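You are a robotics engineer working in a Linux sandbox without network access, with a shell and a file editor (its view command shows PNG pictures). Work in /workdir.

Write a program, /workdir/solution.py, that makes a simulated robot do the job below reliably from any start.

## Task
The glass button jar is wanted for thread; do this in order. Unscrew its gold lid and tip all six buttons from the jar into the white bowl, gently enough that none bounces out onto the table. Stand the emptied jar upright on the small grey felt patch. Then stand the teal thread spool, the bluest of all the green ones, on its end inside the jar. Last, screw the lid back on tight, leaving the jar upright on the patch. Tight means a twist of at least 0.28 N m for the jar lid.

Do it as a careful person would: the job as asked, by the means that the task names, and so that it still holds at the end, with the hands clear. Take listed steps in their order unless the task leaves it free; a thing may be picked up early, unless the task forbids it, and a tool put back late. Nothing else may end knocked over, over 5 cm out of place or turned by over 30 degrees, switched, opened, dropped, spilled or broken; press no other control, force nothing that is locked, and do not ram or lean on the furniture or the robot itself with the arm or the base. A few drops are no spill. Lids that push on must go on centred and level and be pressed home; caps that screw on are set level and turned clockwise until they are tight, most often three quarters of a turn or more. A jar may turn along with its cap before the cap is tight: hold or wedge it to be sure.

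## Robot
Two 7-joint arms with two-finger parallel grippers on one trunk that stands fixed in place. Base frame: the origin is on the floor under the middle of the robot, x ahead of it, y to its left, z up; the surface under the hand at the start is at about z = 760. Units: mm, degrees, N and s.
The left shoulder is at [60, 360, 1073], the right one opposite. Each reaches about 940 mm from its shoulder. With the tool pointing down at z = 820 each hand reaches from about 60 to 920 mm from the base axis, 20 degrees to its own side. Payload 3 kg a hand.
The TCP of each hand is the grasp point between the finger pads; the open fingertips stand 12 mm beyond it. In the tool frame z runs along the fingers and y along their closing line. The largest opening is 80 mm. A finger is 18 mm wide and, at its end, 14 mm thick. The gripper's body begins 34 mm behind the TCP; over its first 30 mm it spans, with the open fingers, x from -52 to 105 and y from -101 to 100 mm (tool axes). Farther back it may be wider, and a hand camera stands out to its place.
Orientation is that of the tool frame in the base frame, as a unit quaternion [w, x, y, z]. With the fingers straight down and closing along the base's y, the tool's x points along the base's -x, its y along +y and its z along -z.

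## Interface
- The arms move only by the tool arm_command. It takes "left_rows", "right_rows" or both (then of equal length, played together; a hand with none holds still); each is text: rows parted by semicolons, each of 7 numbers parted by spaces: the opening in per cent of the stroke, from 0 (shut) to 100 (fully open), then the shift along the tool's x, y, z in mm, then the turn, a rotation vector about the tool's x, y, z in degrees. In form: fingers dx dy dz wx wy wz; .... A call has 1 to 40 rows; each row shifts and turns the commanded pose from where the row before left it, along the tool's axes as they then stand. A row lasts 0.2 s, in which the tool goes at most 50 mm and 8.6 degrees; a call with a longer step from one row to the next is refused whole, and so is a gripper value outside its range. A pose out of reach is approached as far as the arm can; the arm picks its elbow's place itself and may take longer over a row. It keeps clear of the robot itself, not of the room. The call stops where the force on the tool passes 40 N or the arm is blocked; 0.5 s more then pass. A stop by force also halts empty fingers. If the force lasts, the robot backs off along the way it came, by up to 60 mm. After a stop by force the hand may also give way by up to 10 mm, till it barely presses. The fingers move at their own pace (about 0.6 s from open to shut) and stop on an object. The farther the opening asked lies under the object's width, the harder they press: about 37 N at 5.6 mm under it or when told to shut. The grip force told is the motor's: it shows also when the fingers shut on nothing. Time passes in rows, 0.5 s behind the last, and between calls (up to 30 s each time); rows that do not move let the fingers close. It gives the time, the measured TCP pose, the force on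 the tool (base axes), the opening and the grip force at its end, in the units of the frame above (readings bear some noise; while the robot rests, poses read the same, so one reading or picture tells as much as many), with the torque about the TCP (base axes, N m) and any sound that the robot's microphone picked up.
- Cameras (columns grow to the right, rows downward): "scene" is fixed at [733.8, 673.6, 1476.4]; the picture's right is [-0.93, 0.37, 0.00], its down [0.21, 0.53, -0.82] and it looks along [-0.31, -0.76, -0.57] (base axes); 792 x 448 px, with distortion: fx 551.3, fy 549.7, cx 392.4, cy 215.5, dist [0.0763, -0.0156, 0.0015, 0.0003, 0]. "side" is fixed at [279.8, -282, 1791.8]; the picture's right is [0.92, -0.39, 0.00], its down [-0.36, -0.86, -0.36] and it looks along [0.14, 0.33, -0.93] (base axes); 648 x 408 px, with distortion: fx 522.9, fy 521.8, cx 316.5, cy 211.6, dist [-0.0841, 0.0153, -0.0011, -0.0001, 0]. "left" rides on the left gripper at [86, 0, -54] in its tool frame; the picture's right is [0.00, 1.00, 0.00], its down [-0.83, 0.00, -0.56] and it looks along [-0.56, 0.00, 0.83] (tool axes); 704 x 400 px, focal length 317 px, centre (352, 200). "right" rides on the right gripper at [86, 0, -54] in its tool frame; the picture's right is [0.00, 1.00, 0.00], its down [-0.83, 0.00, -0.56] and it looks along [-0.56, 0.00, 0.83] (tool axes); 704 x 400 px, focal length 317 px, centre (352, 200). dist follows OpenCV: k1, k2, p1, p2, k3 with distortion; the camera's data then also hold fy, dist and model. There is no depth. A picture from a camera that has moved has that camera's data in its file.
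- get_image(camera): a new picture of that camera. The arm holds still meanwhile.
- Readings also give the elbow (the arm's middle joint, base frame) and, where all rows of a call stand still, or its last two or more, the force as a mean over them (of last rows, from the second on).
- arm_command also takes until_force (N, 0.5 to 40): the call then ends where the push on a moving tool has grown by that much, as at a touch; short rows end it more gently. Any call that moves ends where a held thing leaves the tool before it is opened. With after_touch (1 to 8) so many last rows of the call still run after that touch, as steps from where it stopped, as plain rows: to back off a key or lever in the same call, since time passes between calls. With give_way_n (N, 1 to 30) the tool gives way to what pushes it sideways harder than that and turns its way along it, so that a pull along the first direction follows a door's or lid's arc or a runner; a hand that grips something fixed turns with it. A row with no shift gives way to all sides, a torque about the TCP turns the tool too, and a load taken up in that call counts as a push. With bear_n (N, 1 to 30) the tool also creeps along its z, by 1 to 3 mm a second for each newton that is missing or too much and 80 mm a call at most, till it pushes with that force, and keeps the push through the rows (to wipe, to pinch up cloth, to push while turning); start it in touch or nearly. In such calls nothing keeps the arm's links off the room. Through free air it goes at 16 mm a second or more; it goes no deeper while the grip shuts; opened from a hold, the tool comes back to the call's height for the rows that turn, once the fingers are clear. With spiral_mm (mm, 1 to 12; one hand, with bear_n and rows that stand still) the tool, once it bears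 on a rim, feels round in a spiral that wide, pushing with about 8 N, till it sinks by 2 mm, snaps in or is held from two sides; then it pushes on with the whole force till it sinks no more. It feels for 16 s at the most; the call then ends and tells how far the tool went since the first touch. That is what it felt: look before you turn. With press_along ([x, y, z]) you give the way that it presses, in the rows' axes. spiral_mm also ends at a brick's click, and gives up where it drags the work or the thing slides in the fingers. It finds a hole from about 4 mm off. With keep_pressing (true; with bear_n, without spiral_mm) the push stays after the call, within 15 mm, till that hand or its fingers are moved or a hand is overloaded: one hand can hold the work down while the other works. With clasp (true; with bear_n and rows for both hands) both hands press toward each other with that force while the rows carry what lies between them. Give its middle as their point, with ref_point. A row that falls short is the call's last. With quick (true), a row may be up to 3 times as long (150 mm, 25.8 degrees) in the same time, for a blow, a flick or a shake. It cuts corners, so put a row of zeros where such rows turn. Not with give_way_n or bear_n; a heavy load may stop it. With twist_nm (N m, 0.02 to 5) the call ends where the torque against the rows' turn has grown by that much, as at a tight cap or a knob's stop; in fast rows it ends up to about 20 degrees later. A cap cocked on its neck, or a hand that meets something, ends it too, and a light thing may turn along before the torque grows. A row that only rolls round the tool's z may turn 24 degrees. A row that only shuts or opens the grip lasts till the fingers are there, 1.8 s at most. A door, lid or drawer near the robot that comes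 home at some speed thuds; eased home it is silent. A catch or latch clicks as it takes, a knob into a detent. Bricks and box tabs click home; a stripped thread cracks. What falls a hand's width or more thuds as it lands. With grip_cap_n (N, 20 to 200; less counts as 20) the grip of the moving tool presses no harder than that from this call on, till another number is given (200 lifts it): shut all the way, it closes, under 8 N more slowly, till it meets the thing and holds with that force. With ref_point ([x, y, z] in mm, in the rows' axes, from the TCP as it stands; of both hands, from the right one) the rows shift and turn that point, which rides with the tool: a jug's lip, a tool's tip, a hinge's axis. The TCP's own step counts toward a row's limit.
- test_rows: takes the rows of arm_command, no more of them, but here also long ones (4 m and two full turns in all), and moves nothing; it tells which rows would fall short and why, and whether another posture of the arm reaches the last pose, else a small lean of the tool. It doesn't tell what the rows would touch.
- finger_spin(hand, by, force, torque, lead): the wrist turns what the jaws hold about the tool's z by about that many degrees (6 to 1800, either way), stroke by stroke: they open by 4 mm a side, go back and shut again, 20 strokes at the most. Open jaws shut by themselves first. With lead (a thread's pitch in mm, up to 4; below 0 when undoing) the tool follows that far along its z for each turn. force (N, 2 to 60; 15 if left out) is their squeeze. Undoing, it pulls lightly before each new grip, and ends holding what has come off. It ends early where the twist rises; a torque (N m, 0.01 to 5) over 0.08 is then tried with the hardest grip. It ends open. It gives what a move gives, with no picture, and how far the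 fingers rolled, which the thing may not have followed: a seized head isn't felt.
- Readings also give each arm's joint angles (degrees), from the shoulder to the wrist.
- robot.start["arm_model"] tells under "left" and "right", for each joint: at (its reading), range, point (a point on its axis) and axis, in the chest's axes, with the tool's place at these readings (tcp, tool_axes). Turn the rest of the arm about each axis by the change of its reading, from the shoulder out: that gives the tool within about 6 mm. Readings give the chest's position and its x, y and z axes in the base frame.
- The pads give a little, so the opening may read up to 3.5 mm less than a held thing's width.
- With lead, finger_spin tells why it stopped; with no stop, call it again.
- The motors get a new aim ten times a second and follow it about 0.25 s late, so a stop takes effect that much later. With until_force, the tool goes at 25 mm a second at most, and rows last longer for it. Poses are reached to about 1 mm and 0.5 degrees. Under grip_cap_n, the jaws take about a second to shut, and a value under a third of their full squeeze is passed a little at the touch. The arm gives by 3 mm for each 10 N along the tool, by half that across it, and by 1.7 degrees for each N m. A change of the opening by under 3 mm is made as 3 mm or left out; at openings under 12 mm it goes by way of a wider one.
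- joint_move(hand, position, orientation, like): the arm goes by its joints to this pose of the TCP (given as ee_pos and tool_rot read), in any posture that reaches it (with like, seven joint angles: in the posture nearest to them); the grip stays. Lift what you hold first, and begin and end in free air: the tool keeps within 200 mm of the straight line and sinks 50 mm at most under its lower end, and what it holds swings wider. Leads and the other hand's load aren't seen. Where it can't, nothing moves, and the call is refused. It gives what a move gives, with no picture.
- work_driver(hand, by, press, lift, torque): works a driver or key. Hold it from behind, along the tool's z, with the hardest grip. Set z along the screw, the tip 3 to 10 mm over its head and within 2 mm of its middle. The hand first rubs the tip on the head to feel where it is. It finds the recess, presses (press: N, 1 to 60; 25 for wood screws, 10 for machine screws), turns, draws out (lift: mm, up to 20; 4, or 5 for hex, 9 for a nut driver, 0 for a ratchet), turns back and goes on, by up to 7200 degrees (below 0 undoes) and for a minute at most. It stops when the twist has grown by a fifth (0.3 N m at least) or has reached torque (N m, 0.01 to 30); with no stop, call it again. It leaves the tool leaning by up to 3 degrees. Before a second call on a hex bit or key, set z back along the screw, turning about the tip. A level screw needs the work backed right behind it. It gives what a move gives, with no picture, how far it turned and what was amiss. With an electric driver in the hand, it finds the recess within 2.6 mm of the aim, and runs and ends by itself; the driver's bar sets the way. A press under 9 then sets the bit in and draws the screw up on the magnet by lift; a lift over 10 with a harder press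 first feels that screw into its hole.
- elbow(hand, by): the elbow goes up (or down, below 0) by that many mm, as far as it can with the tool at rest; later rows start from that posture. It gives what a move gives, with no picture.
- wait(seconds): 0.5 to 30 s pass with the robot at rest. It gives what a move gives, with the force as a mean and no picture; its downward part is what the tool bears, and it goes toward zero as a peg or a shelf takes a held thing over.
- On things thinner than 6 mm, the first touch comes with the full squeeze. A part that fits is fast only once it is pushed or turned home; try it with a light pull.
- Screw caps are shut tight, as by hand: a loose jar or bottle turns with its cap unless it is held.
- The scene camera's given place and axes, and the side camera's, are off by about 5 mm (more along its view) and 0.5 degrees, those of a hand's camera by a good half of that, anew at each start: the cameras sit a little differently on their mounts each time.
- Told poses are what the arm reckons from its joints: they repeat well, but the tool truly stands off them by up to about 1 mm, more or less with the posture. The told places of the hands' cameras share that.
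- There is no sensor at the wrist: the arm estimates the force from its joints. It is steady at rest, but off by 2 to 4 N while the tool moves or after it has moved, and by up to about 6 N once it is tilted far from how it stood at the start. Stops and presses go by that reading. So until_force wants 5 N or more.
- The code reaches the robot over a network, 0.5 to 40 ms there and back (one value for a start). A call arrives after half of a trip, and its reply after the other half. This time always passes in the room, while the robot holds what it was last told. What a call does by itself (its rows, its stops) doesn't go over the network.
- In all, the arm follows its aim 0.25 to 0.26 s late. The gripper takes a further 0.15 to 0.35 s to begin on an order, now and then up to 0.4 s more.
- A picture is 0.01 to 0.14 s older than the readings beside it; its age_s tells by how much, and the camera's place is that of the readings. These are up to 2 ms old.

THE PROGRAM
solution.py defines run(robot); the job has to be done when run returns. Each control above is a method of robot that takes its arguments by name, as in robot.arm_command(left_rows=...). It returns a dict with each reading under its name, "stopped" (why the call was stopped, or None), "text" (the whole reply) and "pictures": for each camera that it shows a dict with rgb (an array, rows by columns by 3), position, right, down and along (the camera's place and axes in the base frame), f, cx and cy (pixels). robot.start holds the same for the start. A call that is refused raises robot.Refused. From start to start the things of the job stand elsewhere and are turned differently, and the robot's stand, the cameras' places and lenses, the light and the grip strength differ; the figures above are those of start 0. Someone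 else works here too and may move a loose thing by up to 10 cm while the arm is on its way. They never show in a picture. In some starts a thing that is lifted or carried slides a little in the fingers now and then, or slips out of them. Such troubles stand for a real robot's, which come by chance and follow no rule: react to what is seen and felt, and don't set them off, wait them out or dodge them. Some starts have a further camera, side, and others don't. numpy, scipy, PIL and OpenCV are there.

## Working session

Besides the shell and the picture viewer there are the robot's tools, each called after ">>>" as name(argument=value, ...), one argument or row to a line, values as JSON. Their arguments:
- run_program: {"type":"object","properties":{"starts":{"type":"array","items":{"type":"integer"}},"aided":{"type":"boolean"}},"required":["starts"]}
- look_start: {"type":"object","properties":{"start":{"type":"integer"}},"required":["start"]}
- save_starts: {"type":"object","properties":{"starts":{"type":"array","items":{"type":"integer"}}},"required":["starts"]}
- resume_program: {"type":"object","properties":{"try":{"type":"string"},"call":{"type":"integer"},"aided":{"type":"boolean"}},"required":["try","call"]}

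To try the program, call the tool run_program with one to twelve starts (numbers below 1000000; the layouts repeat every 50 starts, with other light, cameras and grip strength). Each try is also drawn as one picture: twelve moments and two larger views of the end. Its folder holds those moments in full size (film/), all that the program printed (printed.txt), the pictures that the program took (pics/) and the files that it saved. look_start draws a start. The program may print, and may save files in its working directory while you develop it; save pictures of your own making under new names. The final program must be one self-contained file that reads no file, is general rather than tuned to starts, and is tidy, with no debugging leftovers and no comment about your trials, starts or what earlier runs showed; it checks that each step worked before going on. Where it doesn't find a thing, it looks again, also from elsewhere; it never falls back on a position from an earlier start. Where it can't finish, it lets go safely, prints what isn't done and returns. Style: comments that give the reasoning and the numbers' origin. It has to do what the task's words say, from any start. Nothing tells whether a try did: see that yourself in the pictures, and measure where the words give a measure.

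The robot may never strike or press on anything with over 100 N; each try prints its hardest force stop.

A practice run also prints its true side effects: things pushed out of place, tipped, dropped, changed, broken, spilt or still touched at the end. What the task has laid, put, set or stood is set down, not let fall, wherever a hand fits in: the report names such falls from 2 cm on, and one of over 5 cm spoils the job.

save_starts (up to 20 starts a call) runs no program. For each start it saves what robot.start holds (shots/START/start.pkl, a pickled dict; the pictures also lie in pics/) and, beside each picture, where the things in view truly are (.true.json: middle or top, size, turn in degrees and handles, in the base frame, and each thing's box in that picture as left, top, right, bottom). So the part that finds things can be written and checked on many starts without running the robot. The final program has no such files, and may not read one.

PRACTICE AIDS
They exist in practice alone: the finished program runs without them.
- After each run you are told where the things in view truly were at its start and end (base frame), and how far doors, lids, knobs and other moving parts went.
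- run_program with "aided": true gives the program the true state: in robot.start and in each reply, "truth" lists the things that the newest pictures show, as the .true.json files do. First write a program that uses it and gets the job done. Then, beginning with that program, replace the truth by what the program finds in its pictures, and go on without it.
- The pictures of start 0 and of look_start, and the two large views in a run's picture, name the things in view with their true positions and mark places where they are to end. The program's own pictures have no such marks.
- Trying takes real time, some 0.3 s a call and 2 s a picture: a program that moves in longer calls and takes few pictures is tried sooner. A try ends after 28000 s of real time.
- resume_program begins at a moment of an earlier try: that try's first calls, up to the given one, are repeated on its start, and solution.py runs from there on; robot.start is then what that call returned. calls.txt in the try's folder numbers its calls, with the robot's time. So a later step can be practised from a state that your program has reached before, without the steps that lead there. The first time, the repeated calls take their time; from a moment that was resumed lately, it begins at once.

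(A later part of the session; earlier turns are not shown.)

```bash
cd /workdir; cat src/a_geom.py src/b_arm.py src/c_hand.py
```

```text
"""Empty the button jar into the bowl, stand it on the felt, put the teal spool in and close it.

The holder, as a rule the right hand, takes the jar from the side and pours. The worker, the other
hand, deals with the lid and the spool.
Things are found with the two hand cameras and looked at again just before they are touched.
Units are mm, degrees and N; a pose is a 4 x 4 matrix in the base frame.
"""
from collections import namedtuple

import cv2
import numpy as np
from scipy import ndimage
from scipy.optimize import least_squares
from scipy.spatial.distance import cdist
from scipy.spatial.transform import Rotation

# Sizes of the things, as measured on them. Heights on the jar count from its base.
TABLE = 760.0
JAR_R, JAR_H, JAR_FLOOR = 32.0, 98.0, 4.0
RING_R, RING_H = 25.4, 82.0          # centre line of the gold ring that stays on the neck
LID_R, LID_H, LID_TOP = 27.0, 15.0, 101.0
BOWL_R, BOWL_H = 60.0, 51.0
FELT_SIZE, FELT_H = (103.0, 73.0), 3.0
SPOOL_R, SPOOL_L, STUB = 17.5, 49.0, 3.5   # wound body, and the core that stands out at each end
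X, Y, Z = np.eye(3)


class Trouble(Exception):
    """A step did not work out; the caller may look again and repeat it."""


# ---------------------------------------------------------------- geometry

def unit(v):
    return v / np.linalg.norm(v, axis=-1, keepdims=True)


def turn(axis, degrees):
    return Rotation.from_rotvec(np.radians(degrees) * np.asarray(axis, float)).as_matrix()


def toward(heading):
    return turn(Z, heading) @ X


def heading_of(v):
    return np.degrees(np.arctan2(v[1], v[0]))


def angle_between(a, b):
    return np.degrees(np.arctan2(np.linalg.norm(np.cross(a, b)), a @ b))


def swing(a, b):
    """The smallest rotation that takes direction a to direction b."""
    return Rotation.align_vectors([b], [a])[0].as_matrix()


def at_height(p, z):
    return np.array([p[0], p[1], z], float)


def apart(a, b):
    """Distance as seen from above."""
    return np.linalg.norm(np.asarray(a)[..., :2] - np.asarray(b)[..., :2], axis=-1)


def pose(p, R=None):
    T = np.eye(4)
    T[:3, 3] = p
    if R is not None:
        T[:3, :3] = R
    return T


def moved(T, shift):
    return pose(T[:3, 3] + shift, T[:3, :3])


def spun(T, centre, degrees):
    """T turned about the vertical through centre."""
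    return pose(centre, turn(Z, degrees)) @ pose(-np.asarray(centre)) @ T


def tool(heading, lean=0.0):
    """Tool orientation: fingers swung from straight down toward heading by lean.

    With a positive lean the hand's camera is on the lower side, with a negative one on top.
    """
    return turn(Z, heading) @ turn(Y, -lean) @ np.diag([-1.0, 1.0, -1.0])


def densify(poses, step, twist):
    """The poses with enough others between them that no step is over step mm or twist degrees."""
    out = [poses[0]]
    for a, b in zip(poses, poses[1:]):
        shift = b[:3, 3] - a[:3, 3]
        spin = Rotation.from_matrix(a[:3, :3].T @ b[:3, :3]).as_rotvec(degrees=True)
        n = max(1, int(np.ceil(max(np.linalg.norm(shift) / step, np.linalg.norm(spin) / twist) - 1e-6)))
        parts = np.arange(1, n + 1)[:, None] / n
        turns = Rotation.from_rotvec(parts * spin, degrees=True).as_matrix()
        out += [pose(a[:3, 3] + s * shift, a[:3, :3] @ R) for s, R in zip(parts, turns)]
    return out


# ---------------------------------------------------------------- arm model

# Link offsets, from the joint points of robot.start["arm_model"].
UPPER_ARM = np.array([82.5, 0.0, 316.0])
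FOREARM = np.array([-82.5, 0.0, 384.0])
WRIST = np.array([-88.0, 0.0, 207.0])

# Balls that cover the arm: link, centre in that link's frame, radius. Link 7 is the tool frame,
# with the gripper's body, the box on its back, the camera with its stalk, and the fingers.
BALLS = np.array(
    [(0, 0, 0, -260, 100), (0, 0, 0, -150, 70), (1, 0, -65, 0, 65), (2, 0, 65, 0, 65),
     (2, 0, 30, 100, 62), (2, 0, 0, 190, 60), (3, 30, 20, 270, 60), (3, 82, 50, 316, 60),
     (4, 0, -50, 0, 60), (4, -52, -20, 64, 60), (5, 0, 0, -230, 58), (5, 0, 40, -160, 50),
     (5, 0, 75, -90, 42), (5, 0, 75, 0, 56), (6, 0, 0, 0, 52), (6, -88, 0, 0, 48),
     (6, -88, 0, -40, 48), (7, 0, 0, -135, 47), (7, 0, -70, -135, 27), (7, 0, 75, -115, 22)]
    + [(7, 0, y, z, 24) for y in (-80, -40, 0, 40, 80) for z in (-54, -90)]
    + [(7, -34, 0, -60, 22), (7, 93, 0, -68, 22), (7, 55, 0, -85, 12)]
    + [(7, 0, y, -8, 22) for y in (-47, 0, 47)], float)
LINK = BALLS[:, 0].astype(int)
BULK = np.flatnonzero(LINK > 1)[:-3]   # all that moves, but for the fingers
NO_LOAD = np.zeros((0, 4))


def about(axis, angles):
    """Rotations about one coordinate axis, for an array of angles in radians."""
    angles = np.asarray(angles, float)
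    i, j = (axis + 1) % 3, (axis + 2) % 3
    R = np.zeros(angles.shape + (3, 3))
    R[..., axis, axis] = 1
    R[..., i, i] = R[..., j, j] = np.cos(angles)
    R[..., j, i] = np.sin(angles)
    R[..., i, j] = -R[..., j, i]
    return R


def wrap(angle, middle=0.0):
    return (angle - middle + np.pi) % (2 * np.pi) - np.pi + middle


class Arm:
    """Kinematics of one arm. Joint angles are radians, and may come in arrays of any shape."""

    def __init__(self, start, side):
        model = start["arm_model"][side]
        self.shoulder = np.add(model["point"][0], start["chest position"])
        self.sense = np.sign(model["axis"][0][2])
        self.low, self.high = np.radians(model["range"]).T
        # With these link offsets the arm is at full stretch at 27 degrees of the elbow.
        self.low[3] = np.radians(25)

    def frames(self, q):
        R = np.broadcast_to(np.eye(3), q.shape[:-1] + (3, 3))
        origin = np.broadcast_to(self.shoulder, q.shape[:-1] + (3,))
        turns, origins = [R], [origin]
        for i, offset in enumerate((None, None, None, UPPER_ARM, FOREARM, None, WRIST)):
            if offset is not None:
                origin = origin + R @ offset
            R = R @ (about(1, q[..., i]) if i % 2 else about(2, self.sense * q[..., i]))
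            turns.append(R)
            origins.append(origin)
        return np.stack(turns, -3), np.stack(origins, -2)

    def tcp(self, q):
        R, origin = self.frames(q)
        return pose(origin[7], R[7])

    def balls(self, q, load=NO_LOAD):
        """Centres and radii of the arm's balls, followed by those of a load (tool frame)."""
        R, origin = self.frames(q)
        table = np.vstack([BALLS[:, 1:], load])
        link = np.append(LINK, np.full(len(load), 7))
        centres = origin[..., link, :] + np.einsum("...nij,nj->...ni", R[..., link, :, :], table[:, :3])
        return centres, table[:, 3]

    def room(self, q):
        """Degrees left to the nearest joint limit."""
        return np.degrees(np.minimum(q - self.low, self.high - q).min(-1))

    def postures(self, T, most=24):
        """Postures that reach T, in closed form for a sweep of the last joint."""
        q7 = np.arange(self.low[6], self.high[6], np.radians(3))
        R6 = T[:3, :3] @ about(2, -self.sense * q7)
        reach = T[:3, 3] - R6 @ WRIST - self.shoulder
        a, b = np.linalg.norm(UPPER_ARM), np.linalg.norm(FOREARM)
        cosine = ((reach ** 2).sum(1) - a * a - b * b) / (2 * a * b)
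        q4 = (np.arccos(cosine.clip(-1, 1)) + np.arctan2(UPPER_ARM[0], UPPER_ARM[2])
              - np.arctan2(FOREARM[0], FOREARM[2]))
        # The shoulder-to-wrist vector in frames 4 and 6 fixes the two joints between them.
        v4 = about(1, -q4) @ UPPER_ARM + FOREARM
        v6 = np.einsum("nji,nj->ni", R6, reach)
        sine = -v6[:, 1] / v4[:, 0]
        real = (abs(cosine) < 1) & (abs(sine) < 1)
        q4, q7, R6, v4, v6, sine = (x[real] for x in (q4, q7, R6, v4, v6, sine))
        found = []
        for q5 in (np.arcsin(sine), np.pi - np.arcsin(sine)):
            q6 = wrap(np.arctan2(v4[:, 0] * np.cos(q5), v4[:, 2]) - np.arctan2(v6[:, 0], v6[:, 2]),
                      (self.low[5] + self.high[5]) / 2)
            R3 = R6 @ about(1, -q6) @ about(2, -q5) @ about(1, -q4)
            for k in (1, -1):
                q1 = self.sense * np.arctan2(k * R3[:, 1, 2], k * R3[:, 0, 2])
                q2 = k * np.arccos(R3[:, 2, 2].clip(-1, 1))
                q3 = self.sense * np.arctan2(k * R3[:, 2, 1], -k * R3[:, 2, 0])
                found.append(np.stack([q1, q2, q3, q4, self.sense * wrap(q5), q6, q7], 1))
        q = np.concatenate(found)
        q = q[(self.room(q) > 3) & (abs(q[:, 2]) < np.radians(100))]   # elbow not folded under
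        return q[::int(np.ceil(len(q) / most)) or 1]

    def track(self, q, paths):
        """Follow n tool paths from n postures with least joint motion, much as rows do.

        Gives the postures on the way and the worst miss of each path in mm.
        """
        lever = 300.0   # mm that count as much as one radian
        way, miss = [], np.zeros(len(q))
        for T in paths.swapaxes(0, 1):
            for _ in range(3):
                R, origin = self.frames(q)
                spin = np.cross(R[:, 7], T[:, :3, :3], axis=1).sum(2) / 2
                error = np.hstack([(T[:, :3, 3] - origin[:, 7]) / lever, spin])
                axes = np.stack([R[:, i + 1, :, 1] if i % 2 else self.sense * R[:, i + 1, :, 2]
                                 for i in range(7)], 1)
                J = np.concatenate([np.cross(axes, origin[:, 7:] - origin[:, 1:]) / lever, axes], 2)
                step = J @ np.linalg.solve(J.swapaxes(1, 2) @ J + 1e-3 * np.eye(6), error[..., None])
                q = (q + step[..., 0].clip(-0.3, 0.3)).clip(self.low, self.high)
            miss = np.maximum(miss, lever * np.linalg.norm(error, axis=1))
            way.append(q)
        return np.stack(way, 1), miss


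# ---------------------------------------------------------------- the room

GRID_ORIGIN = np.array([100.0, -700.0])   # the map covers what the arms can reach of the table
GRID_SHAPE, CELL = (190, 290), 5.0


def grid_points():
    cells = np.stack(np.indices(GRID_SHAPE), -1)
    return np.dstack([GRID_ORIGIN + CELL * cells, np.full(GRID_SHAPE, TABLE)])


class World:
    """What the arms have to keep off: the job's things as upright cylinders, and the clutter."""

    def __init__(self):
        self.things = {}                     # name: (foot, radius, height)
        self.bare = np.zeros(GRID_SHAPE)     # mm from each cell to the end of the bare table
        self.heights = np.zeros(GRID_SHAPE)  # height of the clutter on each cell
        self.field = None                    # mm from each voxel to the clutter

    def set_clutter(self, heights):
        self.heights = heights
        coarse = ndimage.maximum_filter(heights, 2)[::2, ::2]
        solid = coarse[..., None] > np.maximum(2 * CELL * np.arange(50), 8)
        self.field = ndimage.distance_transform_edt(~solid, 2 * CELL).astype(np.float32)

    def add_clutter(self, points):
        near = np.any([apart(grid_points(), p) < 40 for p in points], 0)
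        self.set_clutter(np.maximum(self.heights, near * (points[:, 2].mean() - TABLE)))

    def clutter_gap(self, points):
        if self.field is None:
            return np.full(points.shape[:-1], np.inf)
        index = np.rint((points - at_height(GRID_ORIGIN, TABLE)) / (2 * CELL)).astype(int)
        inside = index.clip(0, np.array(self.field.shape) - 1)
        return self.field[tuple(np.moveaxis(inside, -1, 0))] + 2 * CELL * abs(index - inside).max(-1)

    def solid_gap(self, points, skip):
        gap = points[..., 2] - TABLE
        for name, (foot, radius, height) in self.things.items():
            if name not in skip:
                beside, above = apart(points, foot) - radius, points[..., 2] - foot[2] - height
                gap = np.minimum(gap, np.hypot(beside.clip(0), above.clip(0)))
        return gap


# ---------------------------------------------------------------- one hand

def closeness(gap, margin):
    """Cost of coming nearer than margin: 0 outside it and 1 at contact."""
    return (1 - gap / margin).clip(0, 2.5) ** 2


class Hand:
    """Plans and makes the moves of one arm, and takes its pictures."""

    def __init__(self, robot, side, readings, world):
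        self.robot, self.side, self.readings, self.world = robot, side, readings, world
        self.arm = Arm(robot.start, side)
        self.other = None
        out = np.sign(self.arm.shoulder[1])   # out of the way is high up and outside the shoulder
        self.rest_pose = pose((300, 500 * out, 1150), tool(20 * out, -25))
        self.cargo = None          # name of what is held,
        self.width = 0.0           # its width between the fingers,
        self.held = np.eye(4)      # its pose in the tool frame
        self.load = NO_LOAD        # and the balls that cover it
        self.grip = 100.0
        self.aim = self.pose   # rows count from the commanded pose, so it is tracked here
        self.mount = np.linalg.inv(self.pose) @ told_pose(robot.start["pictures"][side])
        self.correction = None   # the camera's true place in its told frame, once measured
        self.gains = None

    def read(self, name):
        return np.array(self.readings[f"{self.side}_{name}"], float)

    @property
    def pose(self):
        return pose(self.read("ee_pos"), Rotation.from_quat(np.roll(self.read("tool_rot"), -1)).as_matrix())

    @property
    def q(self):
        return np.radians(self.read("joint angles"))

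    def holds(self, width):
        """Whether the shut fingers rest on something this wide; pads give by up to 3.5 mm."""
        return width - 5 < self.read("opening") < width + 2.5

    # ---- planning

    def strain(self, way, skip=(), other_q=None, paired=False, load=None):
        """Cost of each of n sequences of postures; infinite where one collides or meets a limit.

        With paired, the two grippers may come close: the caller has laid them out to fit.
        """
        centres, radii = self.arm.balls(way, self.load if load is None else load)
        link = np.append(LINK, np.full(len(radii) - len(LINK), 7))
        gap = self.world.solid_gap(centres, skip)
        gap[..., link == 0] = np.inf
        others, other_radii = self.other.arm.balls(self.other.q if other_q is None else other_q,
                                                   self.other.load)
        between = (cdist(centres.reshape(-1, 3), others) - other_radii).reshape(gap.shape + (-1,))
        if paired:
            between[..., link == 7, np.argmax(LINK == 7):] = np.inf
        # joint_move refuses to bring the two forearms nearer than about 70 mm.
        forearms = between[..., (link > 2) & (link < 7), :][..., np.flatnonzero((LINK > 2) & (LINK < 7))].min((1, 2, 3))
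        # The robot keeps its arms clear of its own body; 20 mm more stay out of that rule's way.
        own = np.linalg.norm(centres[..., link >= 6, None, :] - centres[..., None, link <= 3, :], axis=-1)
        gap[..., link >= 6] = np.minimum(gap[..., link >= 6], (own - radii[link <= 3]).min(-1) - 20)
        gap = np.minimum(gap, between.min(-1) - 5).min(1) - radii
        # The clutter map overstates what is there, so it makes a way dear but not impossible.
        # Only the fingers, which the caller places with more care, come close to it cheaply.
        clutter = self.world.clutter_gap(centres[..., link > 1, :]).min(1) - radii[link > 1]
        bulk = self.world.clutter_gap(centres[..., BULK, :]).min(1) - radii[BULK]
        room = self.arm.room(way).min(1)
        cost = (4 * closeness(room, 25) + 12 * closeness(forearms - 60, 45) + 0.5 * closeness(gap, 40).sum(1)
                + 0.7 * closeness(clutter, 30).sum(1) + 5 * closeness(bulk, 12).max(1) + (way[..., 2] ** 2).max(1))
        return np.where((room > 3) & (gap.min(1) > 0), cost, np.inf)

    def rank(self, paths, from_here=False, bias=None, **context):
        """The tool paths that the arm can follow, best first, as (cost, index, postures).

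        Each starts in the posture that suits it best, or with from_here in the present one.
        """
        paths = [densify([self.pose] * from_here + list(path), 45, 12) for path in paths]
        length = max(map(len, paths), default=0)
        starts = [self.q[None] if from_here else self.arm.postures(path[0]) for path in paths]
        owner = np.repeat(np.arange(len(paths)), [len(s) for s in starts])
        if not len(owner):
            return []
        padded = np.array([path + path[-1:] * (length - len(path)) for path in paths])
        way, miss = self.arm.track(np.concatenate(starts), padded[owner])
        way, owner = way[miss < 8], owner[miss < 8]
        if not len(owner):
            return []
        judged = way[:, 1:] if from_here else way
        cost = np.concatenate([self.strain(part, **context)
                               for part in np.array_split(judged, 1 + judged[..., 0].size // 2000)])
        cost += 0.15 * abs(way[:, 0] - self.q).sum(1) + 0.1 * abs(np.diff(way, axis=1)).sum((1, 2))
        if bias is not None:
            cost += np.array(bias)[owner]
        best = {}
        for i in np.argsort(cost):
            if np.isfinite(cost[i]):
                best.setdefault(owner[i], (cost[i], owner[i], way[i]))
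        return list(best.values())

    def route(self, goal):
        """Postures that lead to goal in straight joint moves: directly, by one detour, or none."""
        def legs(vias, n):
            part = np.linspace(0, 1, n + 1)[1:, None]
            vias = vias[:, None]
            return np.concatenate([self.q + part * (vias - self.q), vias + part * (goal - vias)], 1)[:, cramped * n // 3:]

        # An arm that stands too near a limit or a thing is let off for the first stretch.
        cramped = int(np.isinf(self.strain(self.q[None, None])[0]))
        middle = (self.q + goal) / 2
        n = int(np.degrees(abs(goal - self.q).max()) / 4) + 4
        ends = self.strain(np.array([[self.q, goal]]))[0]
        direct = self.strain(legs(middle[None], n))[0]
        if direct < min(ends, 10) + 1:
            return [goal]
        for spread in (0.35, 0.7, 1.1):
            vias = middle + spread * RANDOM.normal(size=(50, 7))
            vias[::2, 1] -= spread   # a shoulder drawn back lifts the whole arm
            vias = vias.clip(self.arm.low + 0.15, self.arm.high - 0.15)
            cost = np.concatenate([self.strain(legs(part, n + 10)) for part in np.array_split(vias, 5)])
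            cost += 0.15 * (abs(vias - self.q) + abs(goal - vias) - abs(goal - self.q)).sum(1)
            if cost.min() < direct:
                return [vias[cost.argmin()], goal]
            if np.isfinite(direct):
                return [goal]
        return []

    # ---- moving

    def note(self, reply):
        self.readings.update(reply)
        if reply["stopped"]:   # a stop makes the measured poses of both hands the commanded ones
            self.aim, self.other.aim = self.pose, self.other.pose
        return reply["stopped"]

    def try_travel(self, goal, T):
        """Go through free air to T in the posture goal, in hops short enough to keep to the route.

        Tells whether the arm got there.
        """
        hops = []
        for via in self.route(goal):
            last = hops[-1] if hops else self.q
            hops += list(np.linspace(last, via, int(np.degrees(abs(via - last).max()) / 50) + 2)[1:])
        missed = True
        for q in hops:
            before = self.q, self.pose
            # After a hop that the robot refused, the next one cuts a corner that has to be checked.
            if missed and q is not hops[0] and np.isinf(self.strain(np.linspace(self.q, q, 20)[None, 1:])[0]):
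                break
            try:
                stopped, missed = self.hop(q, T if q is hops[-1] else self.arm.tcp(q)), False
            except self.robot.Refused:
                stopped, missed = None, True
            if stopped:
                if "force" in stopped:   # something unseen is there: back off, and go round it from now on
                    self.world.add_clutter(self.arm.balls(self.q)[0][LINK >= 6])
                    self.hop(*before)
                raise Trouble(f"the {self.side} arm was stopped: {stopped}")
        return not missed

    def hop(self, q, T):
        stopped = self.note(self.robot.joint_move(
            hand=self.side, position=T[:3, 3].tolist(), like=np.degrees(q).tolist(),
            orientation=np.roll(Rotation.from_matrix(T[:3, :3]).as_quat(), 1).tolist()))
        self.aim = self.pose
        return stopped

    def reach(self, paths, **context):
        """Go to the start of the best of these tool paths, and tell which one it is."""
        for _, index, way in self.rank(paths, **context)[:6]:
            if self.try_travel(way[0], paths[index][0]):
                return index
        raise Trouble(f"the {self.side} arm cannot get there")

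    def rows(self, poses):
        steps = [np.linalg.inv(a) @ b for a, b in zip(poses, poses[1:])]
        return "; ".join(" ".join(f"{x:.3f}" for x in (
            self.grip, *s[:3, 3], *Rotation.from_matrix(s[:3, :3]).as_rotvec(degrees=True))) for s in steps)

    def can_follow(self, path):
        """The robot's own verdict on a path; it picks the elbow's place, so it has the last word."""
        poses = densify([self.aim, *path], 60, 15)
        poses = [poses[i] for i in np.unique(np.linspace(0, len(poses) - 1, 41).round().astype(int))]
        return "fall short" not in self.robot.test_rows(**{f"{self.side}_rows": self.rows(poses)})["text"]

    def follow(self, path, step=30.0, twist=7.0, **options):
        """Run rows from the commanded pose through the path. Gives the reason of a stop, if any."""
        poses = densify([self.aim, *path], step, twist)
        for first in range(0, len(poses) - 1, 40):
            part = poses[first:first + 41]
            reply = self.robot.arm_command(**{f"{self.side}_rows": self.rows(part)}, **options)
            self.aim = part[-1]
            if self.note(reply):
                return reply["stopped"]
            if "out of reach" in reply["text"]:
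                self.aim = self.pose
                if np.linalg.norm(self.aim[:3, 3] - part[-1][:3, 3]) > 4:
                    raise Trouble(f"the {self.side} arm fell short")
        return None

    def go(self, *path, **options):
        """Rows in free air. They count from the measured pose, which cancels the arm's own error."""
        self.aim = self.pose
        stopped = self.follow(path, **options)
        if stopped:
            raise Trouble(f"the {self.side} hand was stopped: {stopped}")

    def shift(self, by, **options):
        self.go(moved(self.pose, by), **options)

    def feel(self, T, step=2.0, force=6.0):
        """Go slowly to T and tell whether something was touched first.

        The force reading wanders by 2 to 4 N in motion, so a touch needs more than that.
        """
        self.aim = self.pose
        return bool(self.follow([T], step=step, until_force=force))

    def fingers(self, opening):
        """Open to so many mm, or shut with 0."""
        self.grip = 100 * opening / 80
        if opening:
            self.cargo, self.load = None, NO_LOAD
        self.follow([self.aim])

    # ---- seeing

    def shoot(self):
        reply = self.robot.get_image(camera=self.side)
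        self.readings.update({k: v for k, v in reply.items() if k != "pictures"})
        picture = reply["pictures"][self.side]
        if self.gains is None:   # the first picture is one of the open table
            self.gains = table_tint(picture)
        shot = Shot(picture, np.eye(4) if self.correction is None else self.correction, self.gains)
        shot.hide_gripper(self.pose, self.read("opening"), 4 if self.correction is None else 2)
        return shot

    def hide_load(self, shot):
        if self.cargo:
            corners = np.vstack([self.load[:, :3] + self.load[:, 3:] * d for d in (X, Y, Z, -X, -Y, -Z)])
            shot.shown[shot.cover(corners @ self.pose[:3, :3].T + self.pose[:3, 3])] = 0

    def view(self, target, distance, heading, slant):
        """Tool pose from which the camera sees target, slant degrees off the vertical.

        The target lies 8 degrees above the picture's middle, away from the fingers.
        """
        sight = turn(Z, heading) @ turn(Y, -slant) @ -Z
        R = tool(heading, slant + 8 - angle_between(self.mount[:3, 2], Z))
        return pose(target - distance * sight - R @ self.mount[:3, 3], R)

    def look(self, target, distance, slants=(0, 15, -15, 30, -30), headings=range(0, 360, 30), avoid=()):
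        """Take a picture of target from the handiest of these directions.

        The other arm should not stand in the line of sight, nor the camera at a place in avoid.
        """
        views = [self.view(target, distance, h, s) for h in headings for s in slants]
        places = np.array([(T @ self.mount)[:3, 3] for T in views])
        others, radii = self.other.arm.balls(self.other.q, self.other.load)
        gaps = np.array([(cdist(np.linspace(p, target, 10), others) - radii).min() for p in places])
        repeats = sum(closeness(np.linalg.norm(places - p, axis=1), distance / 2) for p in avoid)
        self.reach([[T] for T in views], bias=8 * closeness(gaps, 70) + 8 * repeats)
        shot = self.shoot()
        shot.hide_gripper(self.other.pose, self.other.read("opening"), 4)
        self.other.hide_load(shot)
        return shot


RANDOM = np.random.default_rng(0)
```

```bash
cd /workdir; sed -n 1,420p src/f_job.py
```

```text
# ---------------------------------------------------------------- how things are held

def ball_ring(radius, z, size, count=6):
    return np.column_stack([circle(radius, z)[::60 // count], np.full(count, size)])


# Balls that cover what is carried, in its own frame.
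JAR_BALLS = np.vstack([ball_ring(20, 15, 14), ball_ring(20, 38, 14), ball_ring(20, 60, 14), ball_ring(13, 86, 14)])
LID_BALLS = ball_ring(19, -7.5, 8)
SPOOL_BALLS = np.array([(0, 0, z, SPOOL_R) for z in (-12, 0, 12)], float)
PAD = np.array([0.0, 0.0, 2.0])   # middle of the pads, which run from -8 to 12 along the tool's z
PAD_CORNERS = np.array([(x, 0, z) for x in (-9, 9) for z in (-8, 12)], float)
# Angles, from the holder's line, between which the lid hand can swing without meeting the holder's
# camera. The shorter strokes are for places close to its shoulder.
OPENING = ((-40, 40), (-50, 10), (-50, -10))
CLOSING = tuple(ends[::-1] for ends in OPENING)
PITCH = 4.0      # mm that the lid rises in a full turn
TIGHT = 0.28     # N m, from the task
Hold = namedtuple("Hold", "cost holder heading postures ends")


def carried(T, balls):
    return np.column_stack([balls[:, :3] @ T[:3, :3].T + T[:3, 3], balls[:, 3]])


def pads_at(point, R):
    return pose(point - R @ PAD, R)


def side_hold(jar, heading, back=0.0):
    """The holder's pose: camera on top, fingers on the straight part of the jar.

    Pitched down by 8 degrees at this height, the box under the gripper clears the table by 8 mm;
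    6 mm short of the axis, the gripper's body clears the glass.
    """
    return pose(jar + 53 * Z - (6 + back) * toward(heading), tool(heading + 180, -82))


def side_approach(jar, heading):
    return [moved(side_hold(jar, heading, 75), 60 * Z), side_hold(jar, heading, 75), side_hold(jar, heading)]


def top_hold(top, heading, lean=25):
    """A hold on the lid or the neck. Leaning by 25 degrees, the hand clears the holder's camera."""
    return pads_at(top - Z, tool(heading, lean))


def stroke(top, heading, start, end, rise=0.0):
    """The lid hand's poses from one angle to another, counted from the holder's line."""
    parts = np.linspace(0, 1, int(abs(end - start) / 5) + 2)
    return [top_hold(top + s * rise * Z, heading + 180 + start + s * (end - start)) for s in parts]


def lid_work(top, heading, start, end):
    """The lid hand's way down beside the holder's camera and through one stroke."""
    poses = stroke(top, heading, start, end)
    return [moved(poses[0], 80 * Z + 25 * toward(heading)), moved(poses[0], 35 * Z), *poses[::3], poses[-1]]


def spool_hold(centre, top, at=SPOOL_L / 2 - 1, lean=30):
    """A hold on the lying spool, so far from its centre toward the end that top points to.

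    The steeper the lean, the higher the hold, or the box on the hand meets other spools.
    """
    return pads_at(centre + at * top + (4 + max(0, lean - 30) / 2) * Z, tool(heading_of(top), -lean))


def pouring(bowl, heading, roll, held):
    """Tool poses, 10 degrees apart, that tip the jar toward heading with its lip low over the bowl.

    held is the jar's pose in the tool frame, and roll is how far the fingers point off the heading.
    Buttons slide out at about 130 degrees, so the poses go on to 150.
    """
    held = held @ pose(np.zeros(3), turn(Z, heading_of(held[2, :3])))
    balls = np.vstack([JAR_BALLS, carried(np.linalg.inv(held), BALLS[LINK == 7, 1:])])
    jars, lifts = [], []
    for tilt in range(0, 151, 10):
        tip = turn(Z, heading) @ turn(Y, tilt)
        # The jar starts beside the bowl. Buttons leave the lip moving forward, so it ends 10 mm short.
        lip = bowl - np.interp(tilt, (0, 100), (100, 10)) * toward(heading)
        jars.append(pose(lip - tip @ (21, 0, JAR_H), tip @ turn(Z, roll)))
        x, y, z, size = carried(jars[-1], balls).T
        over = (np.hypot(x - bowl[0], y - bowl[1]) - BOWL_R + 3).clip(-50)
        rim = BOWL_H + np.sqrt(((size + 10) ** 2 - over ** 2).clip(0))
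        floor = np.where(abs(over) < size + 10, np.maximum(rim, size), size + np.where(over < 0, 25, 12))
        # Upright, it is carried just higher than the rim: from there its camera sees the whole bowl.
        lifts.append(max((TABLE + floor - z).max(), np.interp(tilt, (0, 100), (JAR_H + BOWL_H + 10, 42))))
    # Smoothed upward, so that the jar does not bob.
    lifts = ndimage.uniform_filter1d(ndimage.maximum_filter1d(lifts, 3), 3)
    return [moved(jar, lift * Z) @ np.linalg.inv(held) for jar, lift in zip(jars, lifts)]


def laying_over(jar, heading, held):
    """Tool poses that lay the jar over toward heading, by 80 degrees and low above the table."""
    balls = np.vstack([JAR_BALLS, carried(np.linalg.inv(held), BALLS[LINK == 7, 1:])])
    middle, poses = jar[:3, 3] + JAR_H / 2 * Z, []
    for tilt in range(0, 81, 10):
        T = pose(middle, turn(toward(heading + 90), tilt)) @ pose(-middle) @ jar
        _, _, z, size = carried(T, balls).T
        poses.append(moved(T, max(0, (TABLE + 18 + size - z).max()) * Z) @ np.linalg.inv(held))
    return poses


def upright(held, R, origin):
    """Tool pose near the orientation R that has the held thing upright, its origin at origin."""
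    R = swing(R @ held[:3, 2], Z) @ R
    return pose(origin - R @ held[:3, 3], R)


# ---------------------------------------------------------------- the job

class Job:
    def __init__(self, robot):
        self.world = World()
        readings = dict(robot.start)
        self.left, self.right = (Hand(robot, side, readings, self.world) for side in ("left", "right"))
        self.left.other, self.right.other = self.right, self.left
        self.worker, self.holder = self.left, self.right
        self.jar = self.bowl = self.felt = self.lid = self.spool = None
        self.capped = True
        self.hold = None   # how the holder has the jar, as long as that stands
        self.tried = []    # places where work on the lid was begun
        self.blind = {}    # for each thing, camera places from which it was last looked for in vain

    # ---- looking

    def rest(self, hand):
        if np.linalg.norm(hand.pose[:3, 3] - hand.rest_pose[:3, 3]) > 20:
            hand.reach([[hand.rest_pose]])

    def survey(self):
        """Look the table over with both cameras: where the job's things are, and what else is there."""
        pairs = []
        # Straight down, then ahead, then from high enough to see the tops of tall things.
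        for x, z, lean in ((380, 1160, -19), (450, 1160, 0), (330, 1340, 10)):
            for hand, y in ((self.left, 260), (self.right, -260)):
                hand.fingers(80)
                hand.go(pose((x, y, z), tool(0, lean)), step=45)
                first = hand.shoot()
                hand.shift(45 * Y)
                pairs.append((first, hand.shoot()))
        views = [(shot, shot.hit(shot.centre, TABLE)) for shot, _ in pairs[:4]]
        lids = [find_lid(shot, TABLE + LID_TOP, middle, 480, CAPPED_SHAPE) for shot, middle in views]
        lid = next((T[:3, 3] for T in lids if T is not None), None)
        bowl, felt = (max((find(shot, middle, 480) for shot, middle in views[:2]), key=lambda f: f[1])[0]
                      for find in (find_bowl, find_felt))
        spool, blueness = max((bluest_green(shot, middle, 600) for shot, middle in views), key=lambda f: f[1])

        # The near looks need the clutter, and the clutter map needs the job's things taken out.
        heights, bare = clutter_map(pairs)
        seen = [p for p in (lid, spool) + tuple(T[:3, 3] for T in (bowl, felt) if T is not None) if p is not None]
        self.world.set_clutter(heights * (grid_points()[..., 0] > min(p[0] for p in seen)))
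        self.rest(self.holder)
        self.jar = None if lid is None else at_height(lid, TABLE)
        self.see_jar()
        self.calibrate(self.worker)
        self.bowl = None if bowl is None else bowl[:3, 3]
        self.felt = felt
        self.spool = pose(spool) if blueness > 0.58 else None
        self.see_felt()
        self.see_bowl()
        self.see_jar()

        points = grid_points()
        places = [(self.jar, JAR_R), (self.bowl, BOWL_R), (self.felt[:3, 3], 64)]
        # Only what lies beyond the nearest of the job's things is sure to be table and not floor.
        table = points[..., 0] > min(p[0] - 0.8 * radius for p, radius in places)
        own = np.any([apart(points, p) < radius + 22 for p, radius in places + [(p, 40) for p in seen if p is not spool]], 0)
        self.world.set_clutter(heights * (table & ~own))
        self.world.bare = ndimage.distance_transform_edt(np.pad(table & (bare | own), 1), CELL)[1:-1, 1:-1]
        self.rest(self.worker)
        self.calibrate(self.holder)
        self.rest(self.holder)

    def calibrate(self, hand):
        """Measure where the hand's camera truly sits, by looking at the lid from three sides."""
        for _ in range(3):
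            top, sightings, headings = self.jar + LID_TOP * Z, [], list(range(0, 360, 20))
            for _ in range(3):
                try:
                    shot = hand.look(top, 145, (0, 20, -20), headings)
                except Trouble:
                    break
                shot.frame = shot.told
                T = find_lid(shot, top[2], top, 40, CAPPED_SHAPE, ANY_HEIGHT)
                if T is not None:
                    sightings.append((shot.told, T))
                used = heading_of(shot.told[:3, 0]) - 90
                headings = [h for h in headings if abs((h - used + 180) % 360 - 180) > 70]
            if len(sightings) > 1:
                correction, misfit = camera_correction(sightings)
                if misfit < 2:
                    hand.correction = correction
                    return
            self.see_jar(hand)   # the sightings disagree: the jar may have been moved meanwhile
        raise Trouble(f"the {hand.side} camera could not be checked")

    def locate(self, name, find, guess, z, distance, hand=None, **directions):
        """Pose of a thing, from a near look at where it was; failing that, from other and wider looks."""
        hand = hand or self.worker
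        looks = [] if guess is None else [(guess, True), (guess, True), (guess, False)]
        looks += [((x, y), False) for x in (350, 580, 780) for y in (50, 330, -230)]
        failed = self.blind.setdefault(name, [])
        for _ in range(len(looks) + 5):
            if not looks:
                break
            place, near = looks.pop(0)
            target = at_height(place, z)
            try:
                shot = hand.look(target, distance if near else 340, avoid=failed, **directions if near else {})
            except Trouble:
                continue
            T = find(shot, target, 110 if near else 300)
            if T is None:
                failed.append(shot.place)
            elif near and apart(T[:3, 3], target) < 25:
                failed.clear()
                self.shot = shot
                return T
            else:
                looks.insert(0, (T[:3, 3], True))
        raise Trouble(f"the {name} was not found")

    def on_felt(self, p, inset=0.0):
        """Whether p lies over the felt, at least inset mm from its edges."""
        if self.felt is None:
            return False
        local = self.felt[:3, :3].T @ (p - self.felt[:3, 3])
        return (abs(local[:2]) < np.array(FELT_SIZE) / 2 - inset).all()

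    def set_jar(self, p):
        self.jar = at_height(p, TABLE + FELT_H * self.on_felt(p))
        self.world.things["jar"] = (self.jar, JAR_R, LID_TOP + 3)

    def jar_in(self, shot, near, reach):
        """The standing jar in a picture, by its lid or else by the ring on its neck."""
        base = TABLE + FELT_H * self.on_felt(near)
        T = find_lid(shot, base + LID_TOP, near, reach, CAPPED_SHAPE, (5, 5, 3, 0.01, 0.01, 0.01))
        if T is not None and abs(T[2, 3] - base - LID_TOP) < 15:
            self.capped = True
            return moved(T, -LID_TOP * Z)
        T = find_ring(shot, base, near, reach, (5, 5, 1, 0.01, 0.01, 0.01))
        self.capped &= T is None
        return T

    def see_jar(self, hand=None):
        self.set_jar(self.locate("jar", self.jar_in, self.jar, TABLE + LID_TOP, 170, hand)[:3, 3])

    def see_bowl(self):
        self.set_bowl(self.locate("bowl", lambda *view: find_bowl(*view)[0], self.bowl, TABLE + BOWL_H, 300)[:3, 3])

    def set_bowl(self, p):
        self.bowl = p
        self.world.things["bowl"] = (p, BOWL_R, BOWL_H)

    def see_felt(self):
        def round_the_jar(shot, near, reach):
            if "jar" in self.world.things:
                shot.shown[shot.cover(JAR_SHAPE + self.jar)] = 0
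            jar = self.holder.pose[:3, 3] if self.holder.cargo else self.jar
            return find_felt(shot, near, reach, jar, self.felt)[0]

        guess, directions = None if self.felt is None else self.felt[:3, 3], {}
        if self.on_felt(self.jar, -20):   # with the jar on it, most of it shows from beside a long edge
            along = heading_of(self.felt[:3, 0])
            directions = dict(headings=[along + a for a in (60, 90, 120, 240, 270, 300)], slants=(25, -25, 12, -12))
        self.felt = self.locate("felt", round_the_jar, guess, TABLE, 290, **directions)

    def see_lid(self):
        def lying(shot, near, reach):
            T = find_lid(shot, TABLE + LID_H, near, reach, slack=(5, 5, 2, 0.01, 0.01, 0.01))
            return T if T is not None and abs(T[2, 3] - TABLE - LID_H) < 8 else None

        self.set_lid(self.locate("lid", lying, self.lid, TABLE + LID_H, 190)[:3, 3])

    def set_lid(self, p):
        self.lid = at_height(p, TABLE + LID_H + FELT_H * self.on_felt(p))
        self.world.things["lid"] = (self.lid - LID_H * Z, LID_R, LID_H)

    def see_spool(self):
        guess = None if self.spool is None else self.spool[:3, 3]
        self.set_spool(self.locate("teal spool", find_spool, guess, TABLE + SPOOL_R, 200))

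    def set_spool(self, T):
        self.spool = T
        self.world.things["spool"] = (at_height(T[:3, 3], TABLE), 30, 2 * (T[2, 3] - TABLE))

    def free_spots(self, near, radius, count=8):
        """Places on the bare table with so much room round them, the nearest first."""
        points = grid_points()
        room = self.world.bare.copy()
        for foot, size, _ in [*self.world.things.values(), (self.felt[:3, 3], 75, 0)]:
            room = np.minimum(room, apart(points, foot) - size)
        points = points[room > radius]
        spots = []
        while len(points) and len(spots) < count:
            spots.append(points[apart(points, near).argmin()])
            points = points[apart(points, spots[-1]) > 60]
        return spots

    # ---- carrying

    def take(self, hand, name, T, balls, width):
        """Shut the fingers on a thing at the pose T, and from now on plan with it in the hand."""
        hand.fingers(0)
        if not hand.holds(width):
            raise Trouble(f"the {name} is not in the fingers")
        hand.held = np.linalg.inv(hand.pose) @ T
        hand.held[1, 3] = 0   # the fingers have centred it between them
        hand.load, hand.width, hand.cargo = carried(hand.held, balls), width, name
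        self.world.things.pop(name, None)

    def descend(self, hand, T, spare=1.0):
        """Feel down onto a hold. Something in the way ends that well short of it."""
        if hand.feel(T, step=4) and np.linalg.norm(hand.pose[:3, 3] - T[:3, 3]) > spare:
            raise Trouble(f"the {hand.side} hand met something")
        if np.linalg.norm(hand.pose[:3, 3] - T[:3, 3]) < 4 and spare <= 1:
            hand.go(T)

    def set_down(self, hand, T, above=15):
        """Lower what the hand holds until it rests, at about the tool pose T, and let go."""
        hand.go(moved(T, above * Z), step=above)
        if not hand.feel(moved(T, -15 * Z), step=1.5, force=5):
            raise Trouble(f"the {hand.cargo} found nothing to stand on")
        where = hand.pose @ hand.held
        {"jar": self.set_jar, "lid": self.set_lid}.get(hand.cargo, lambda p: self.set_spool(where))(where[:3, 3])
        hand.fingers(min(80, hand.width + 25))

    def level_paths(self, hand, goals):
        """Ways to each goal that keep the load upright: up, over and round, down. Low ones first."""
        here, paths = hand.pose, []
        for goal in goals:
            spin = (heading_of(goal[:3, 1]) - heading_of(here[:3, 1]) + 180) % 360 - 180
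            for lift in (0, 45, 95):
                z = max(here[2, 3], goal[2, 3]) + lift
                start, end = (pose(at_height(T[:3, 3], z), T[:3, :3]) for T in (here, goal))
                for angle in (spin, spin - 360 * np.sign(spin)) if abs(spin) > 120 else (spin,):
                    middle = pose((start[:3, 3] + end[:3, 3]) / 2, turn(Z, angle / 2) @ here[:3, :3])
                    paths.append((goal, lift, [start, middle, end, goal]))
        return paths

    def carry_jar(self, hand, places):
        """Carry the jar upright and low to the handiest of these places, and stand it there."""
        R = hand.pose[:3, :3]
        stands = [upright(hand.held, turn(Z, a) @ R, p) for p in places for a in range(-180, 180, 15)]
        paths = self.level_paths(hand, [moved(T, 22 * Z) for T in stands])
        ranked = hand.rank([path + [moved(goal, -15 * Z)] for goal, _, path in paths], from_here=True)
        for _, i, _ in sorted(ranked, key=lambda r: r[0] + paths[r[1]][1] / 60)[:12]:
            goal, _, path = paths[i]
            if hand.can_follow(path + [moved(goal, -22 * Z)]):
                place = (goal @ hand.held)[:3, 3] - 22 * Z
                hand.go(*path, step=18, twist=5)
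                if hand is self.holder:
                    self.see_jar_in_hand()
                self.set_down(hand, upright(hand.held, goal[:3, :3], place))
                return True
        return False

    # ---- the jar

    def holds(self, jar, strokes):
        """Ways to hold the jar from the side, best first, that leave room for one of the strokes.

        Close to the left shoulder that arm is too folded to close the jar; the hands then change
        parts. A cost over 11 means joints within a few degrees of their limits.
        """
        headings, holds = range(-180, 180, 10), []
        for holder in (self.right, self.left) if strokes is CLOSING else (self.holder,):
            worker = holder.other
            parked = worker.rank([[worker.rest_pose]], skip=("jar",))
            for cost, i, way in holder.rank([side_approach(jar, h) for h in headings], skip=("jar",),
                                            other_q=parked[0][2][0] if parked else None)[:14]:
                work = worker.rank([lid_work(jar + LID_TOP * Z, headings[i], *ends) for ends in strokes],
                                   bias=(0, 2.5, 4.5), skip=("jar",), other_q=way[-1], paired=True)
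                holds += [Hold(cost + more, holder, headings[i], way, strokes[k]) for more, k, _ in work[:1]]
                if not strokes:
                    holds.append(Hold(cost, holder, headings[i], way, None))
            if any(hold.cost < 7 for hold in holds):
                break
        return sorted((hold for hold in holds if hold.cost < 11 or not strokes), key=lambda hold: hold.cost)

    def plan_hold(self, strokes):
        """Look at the jar and give the ways to hold it.

        If there are none, or the lid has twice given trouble in this place, it is moved first.
        """
        self.rest(self.holder)
        self.see_jar()
        holds = self.holds(self.jar, strokes)
        if not holds or sum(apart(p, self.jar) < 30 for p, kind in self.tried if strokes and kind is strokes) > 1:
            self.shift_jar(self.workplaces(self.jar, strokes))
            self.see_jar()
            holds = self.holds(self.jar, strokes)
        if not holds:
            raise Trouble("the jar cannot be held")
        self.tried.append((self.jar, strokes))
        self.worker, self.holder = holds[0].holder.other, holds[0].holder
        return [hold for hold in holds if hold.holder is self.holder]

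    def hold_jar(self, holds):
        """Take the standing jar from the side."""
        holder = self.holder
        holder.fingers(80)
        for hold in holds[:4]:
            path = side_approach(self.jar, hold.heading)
            if holder.try_travel(hold.postures[0], path[0]) and holder.can_follow(path[1:]):
                break
        else:
            raise Trouble("the jar cannot be held")
        # The open fingers have 8 mm to spare on each side, so look once more at each stage.
        for back in (75, 40, 0):
            T = self.jar_in(holder.shoot(), self.jar, 60)
            if T is None or apart(T[:3, 3], self.jar) > 30:
                raise Trouble("the jar is no longer where it was")
            self.set_jar(T[:3, 3])
            if back:
                holder.go(side_hold(self.jar, hold.heading, back), step=15)
        self.hold = hold
        self.descend(holder, side_hold(self.jar, hold.heading))
        self.take(holder, "jar", pose(self.jar), JAR_BALLS, 2 * JAR_R)
```

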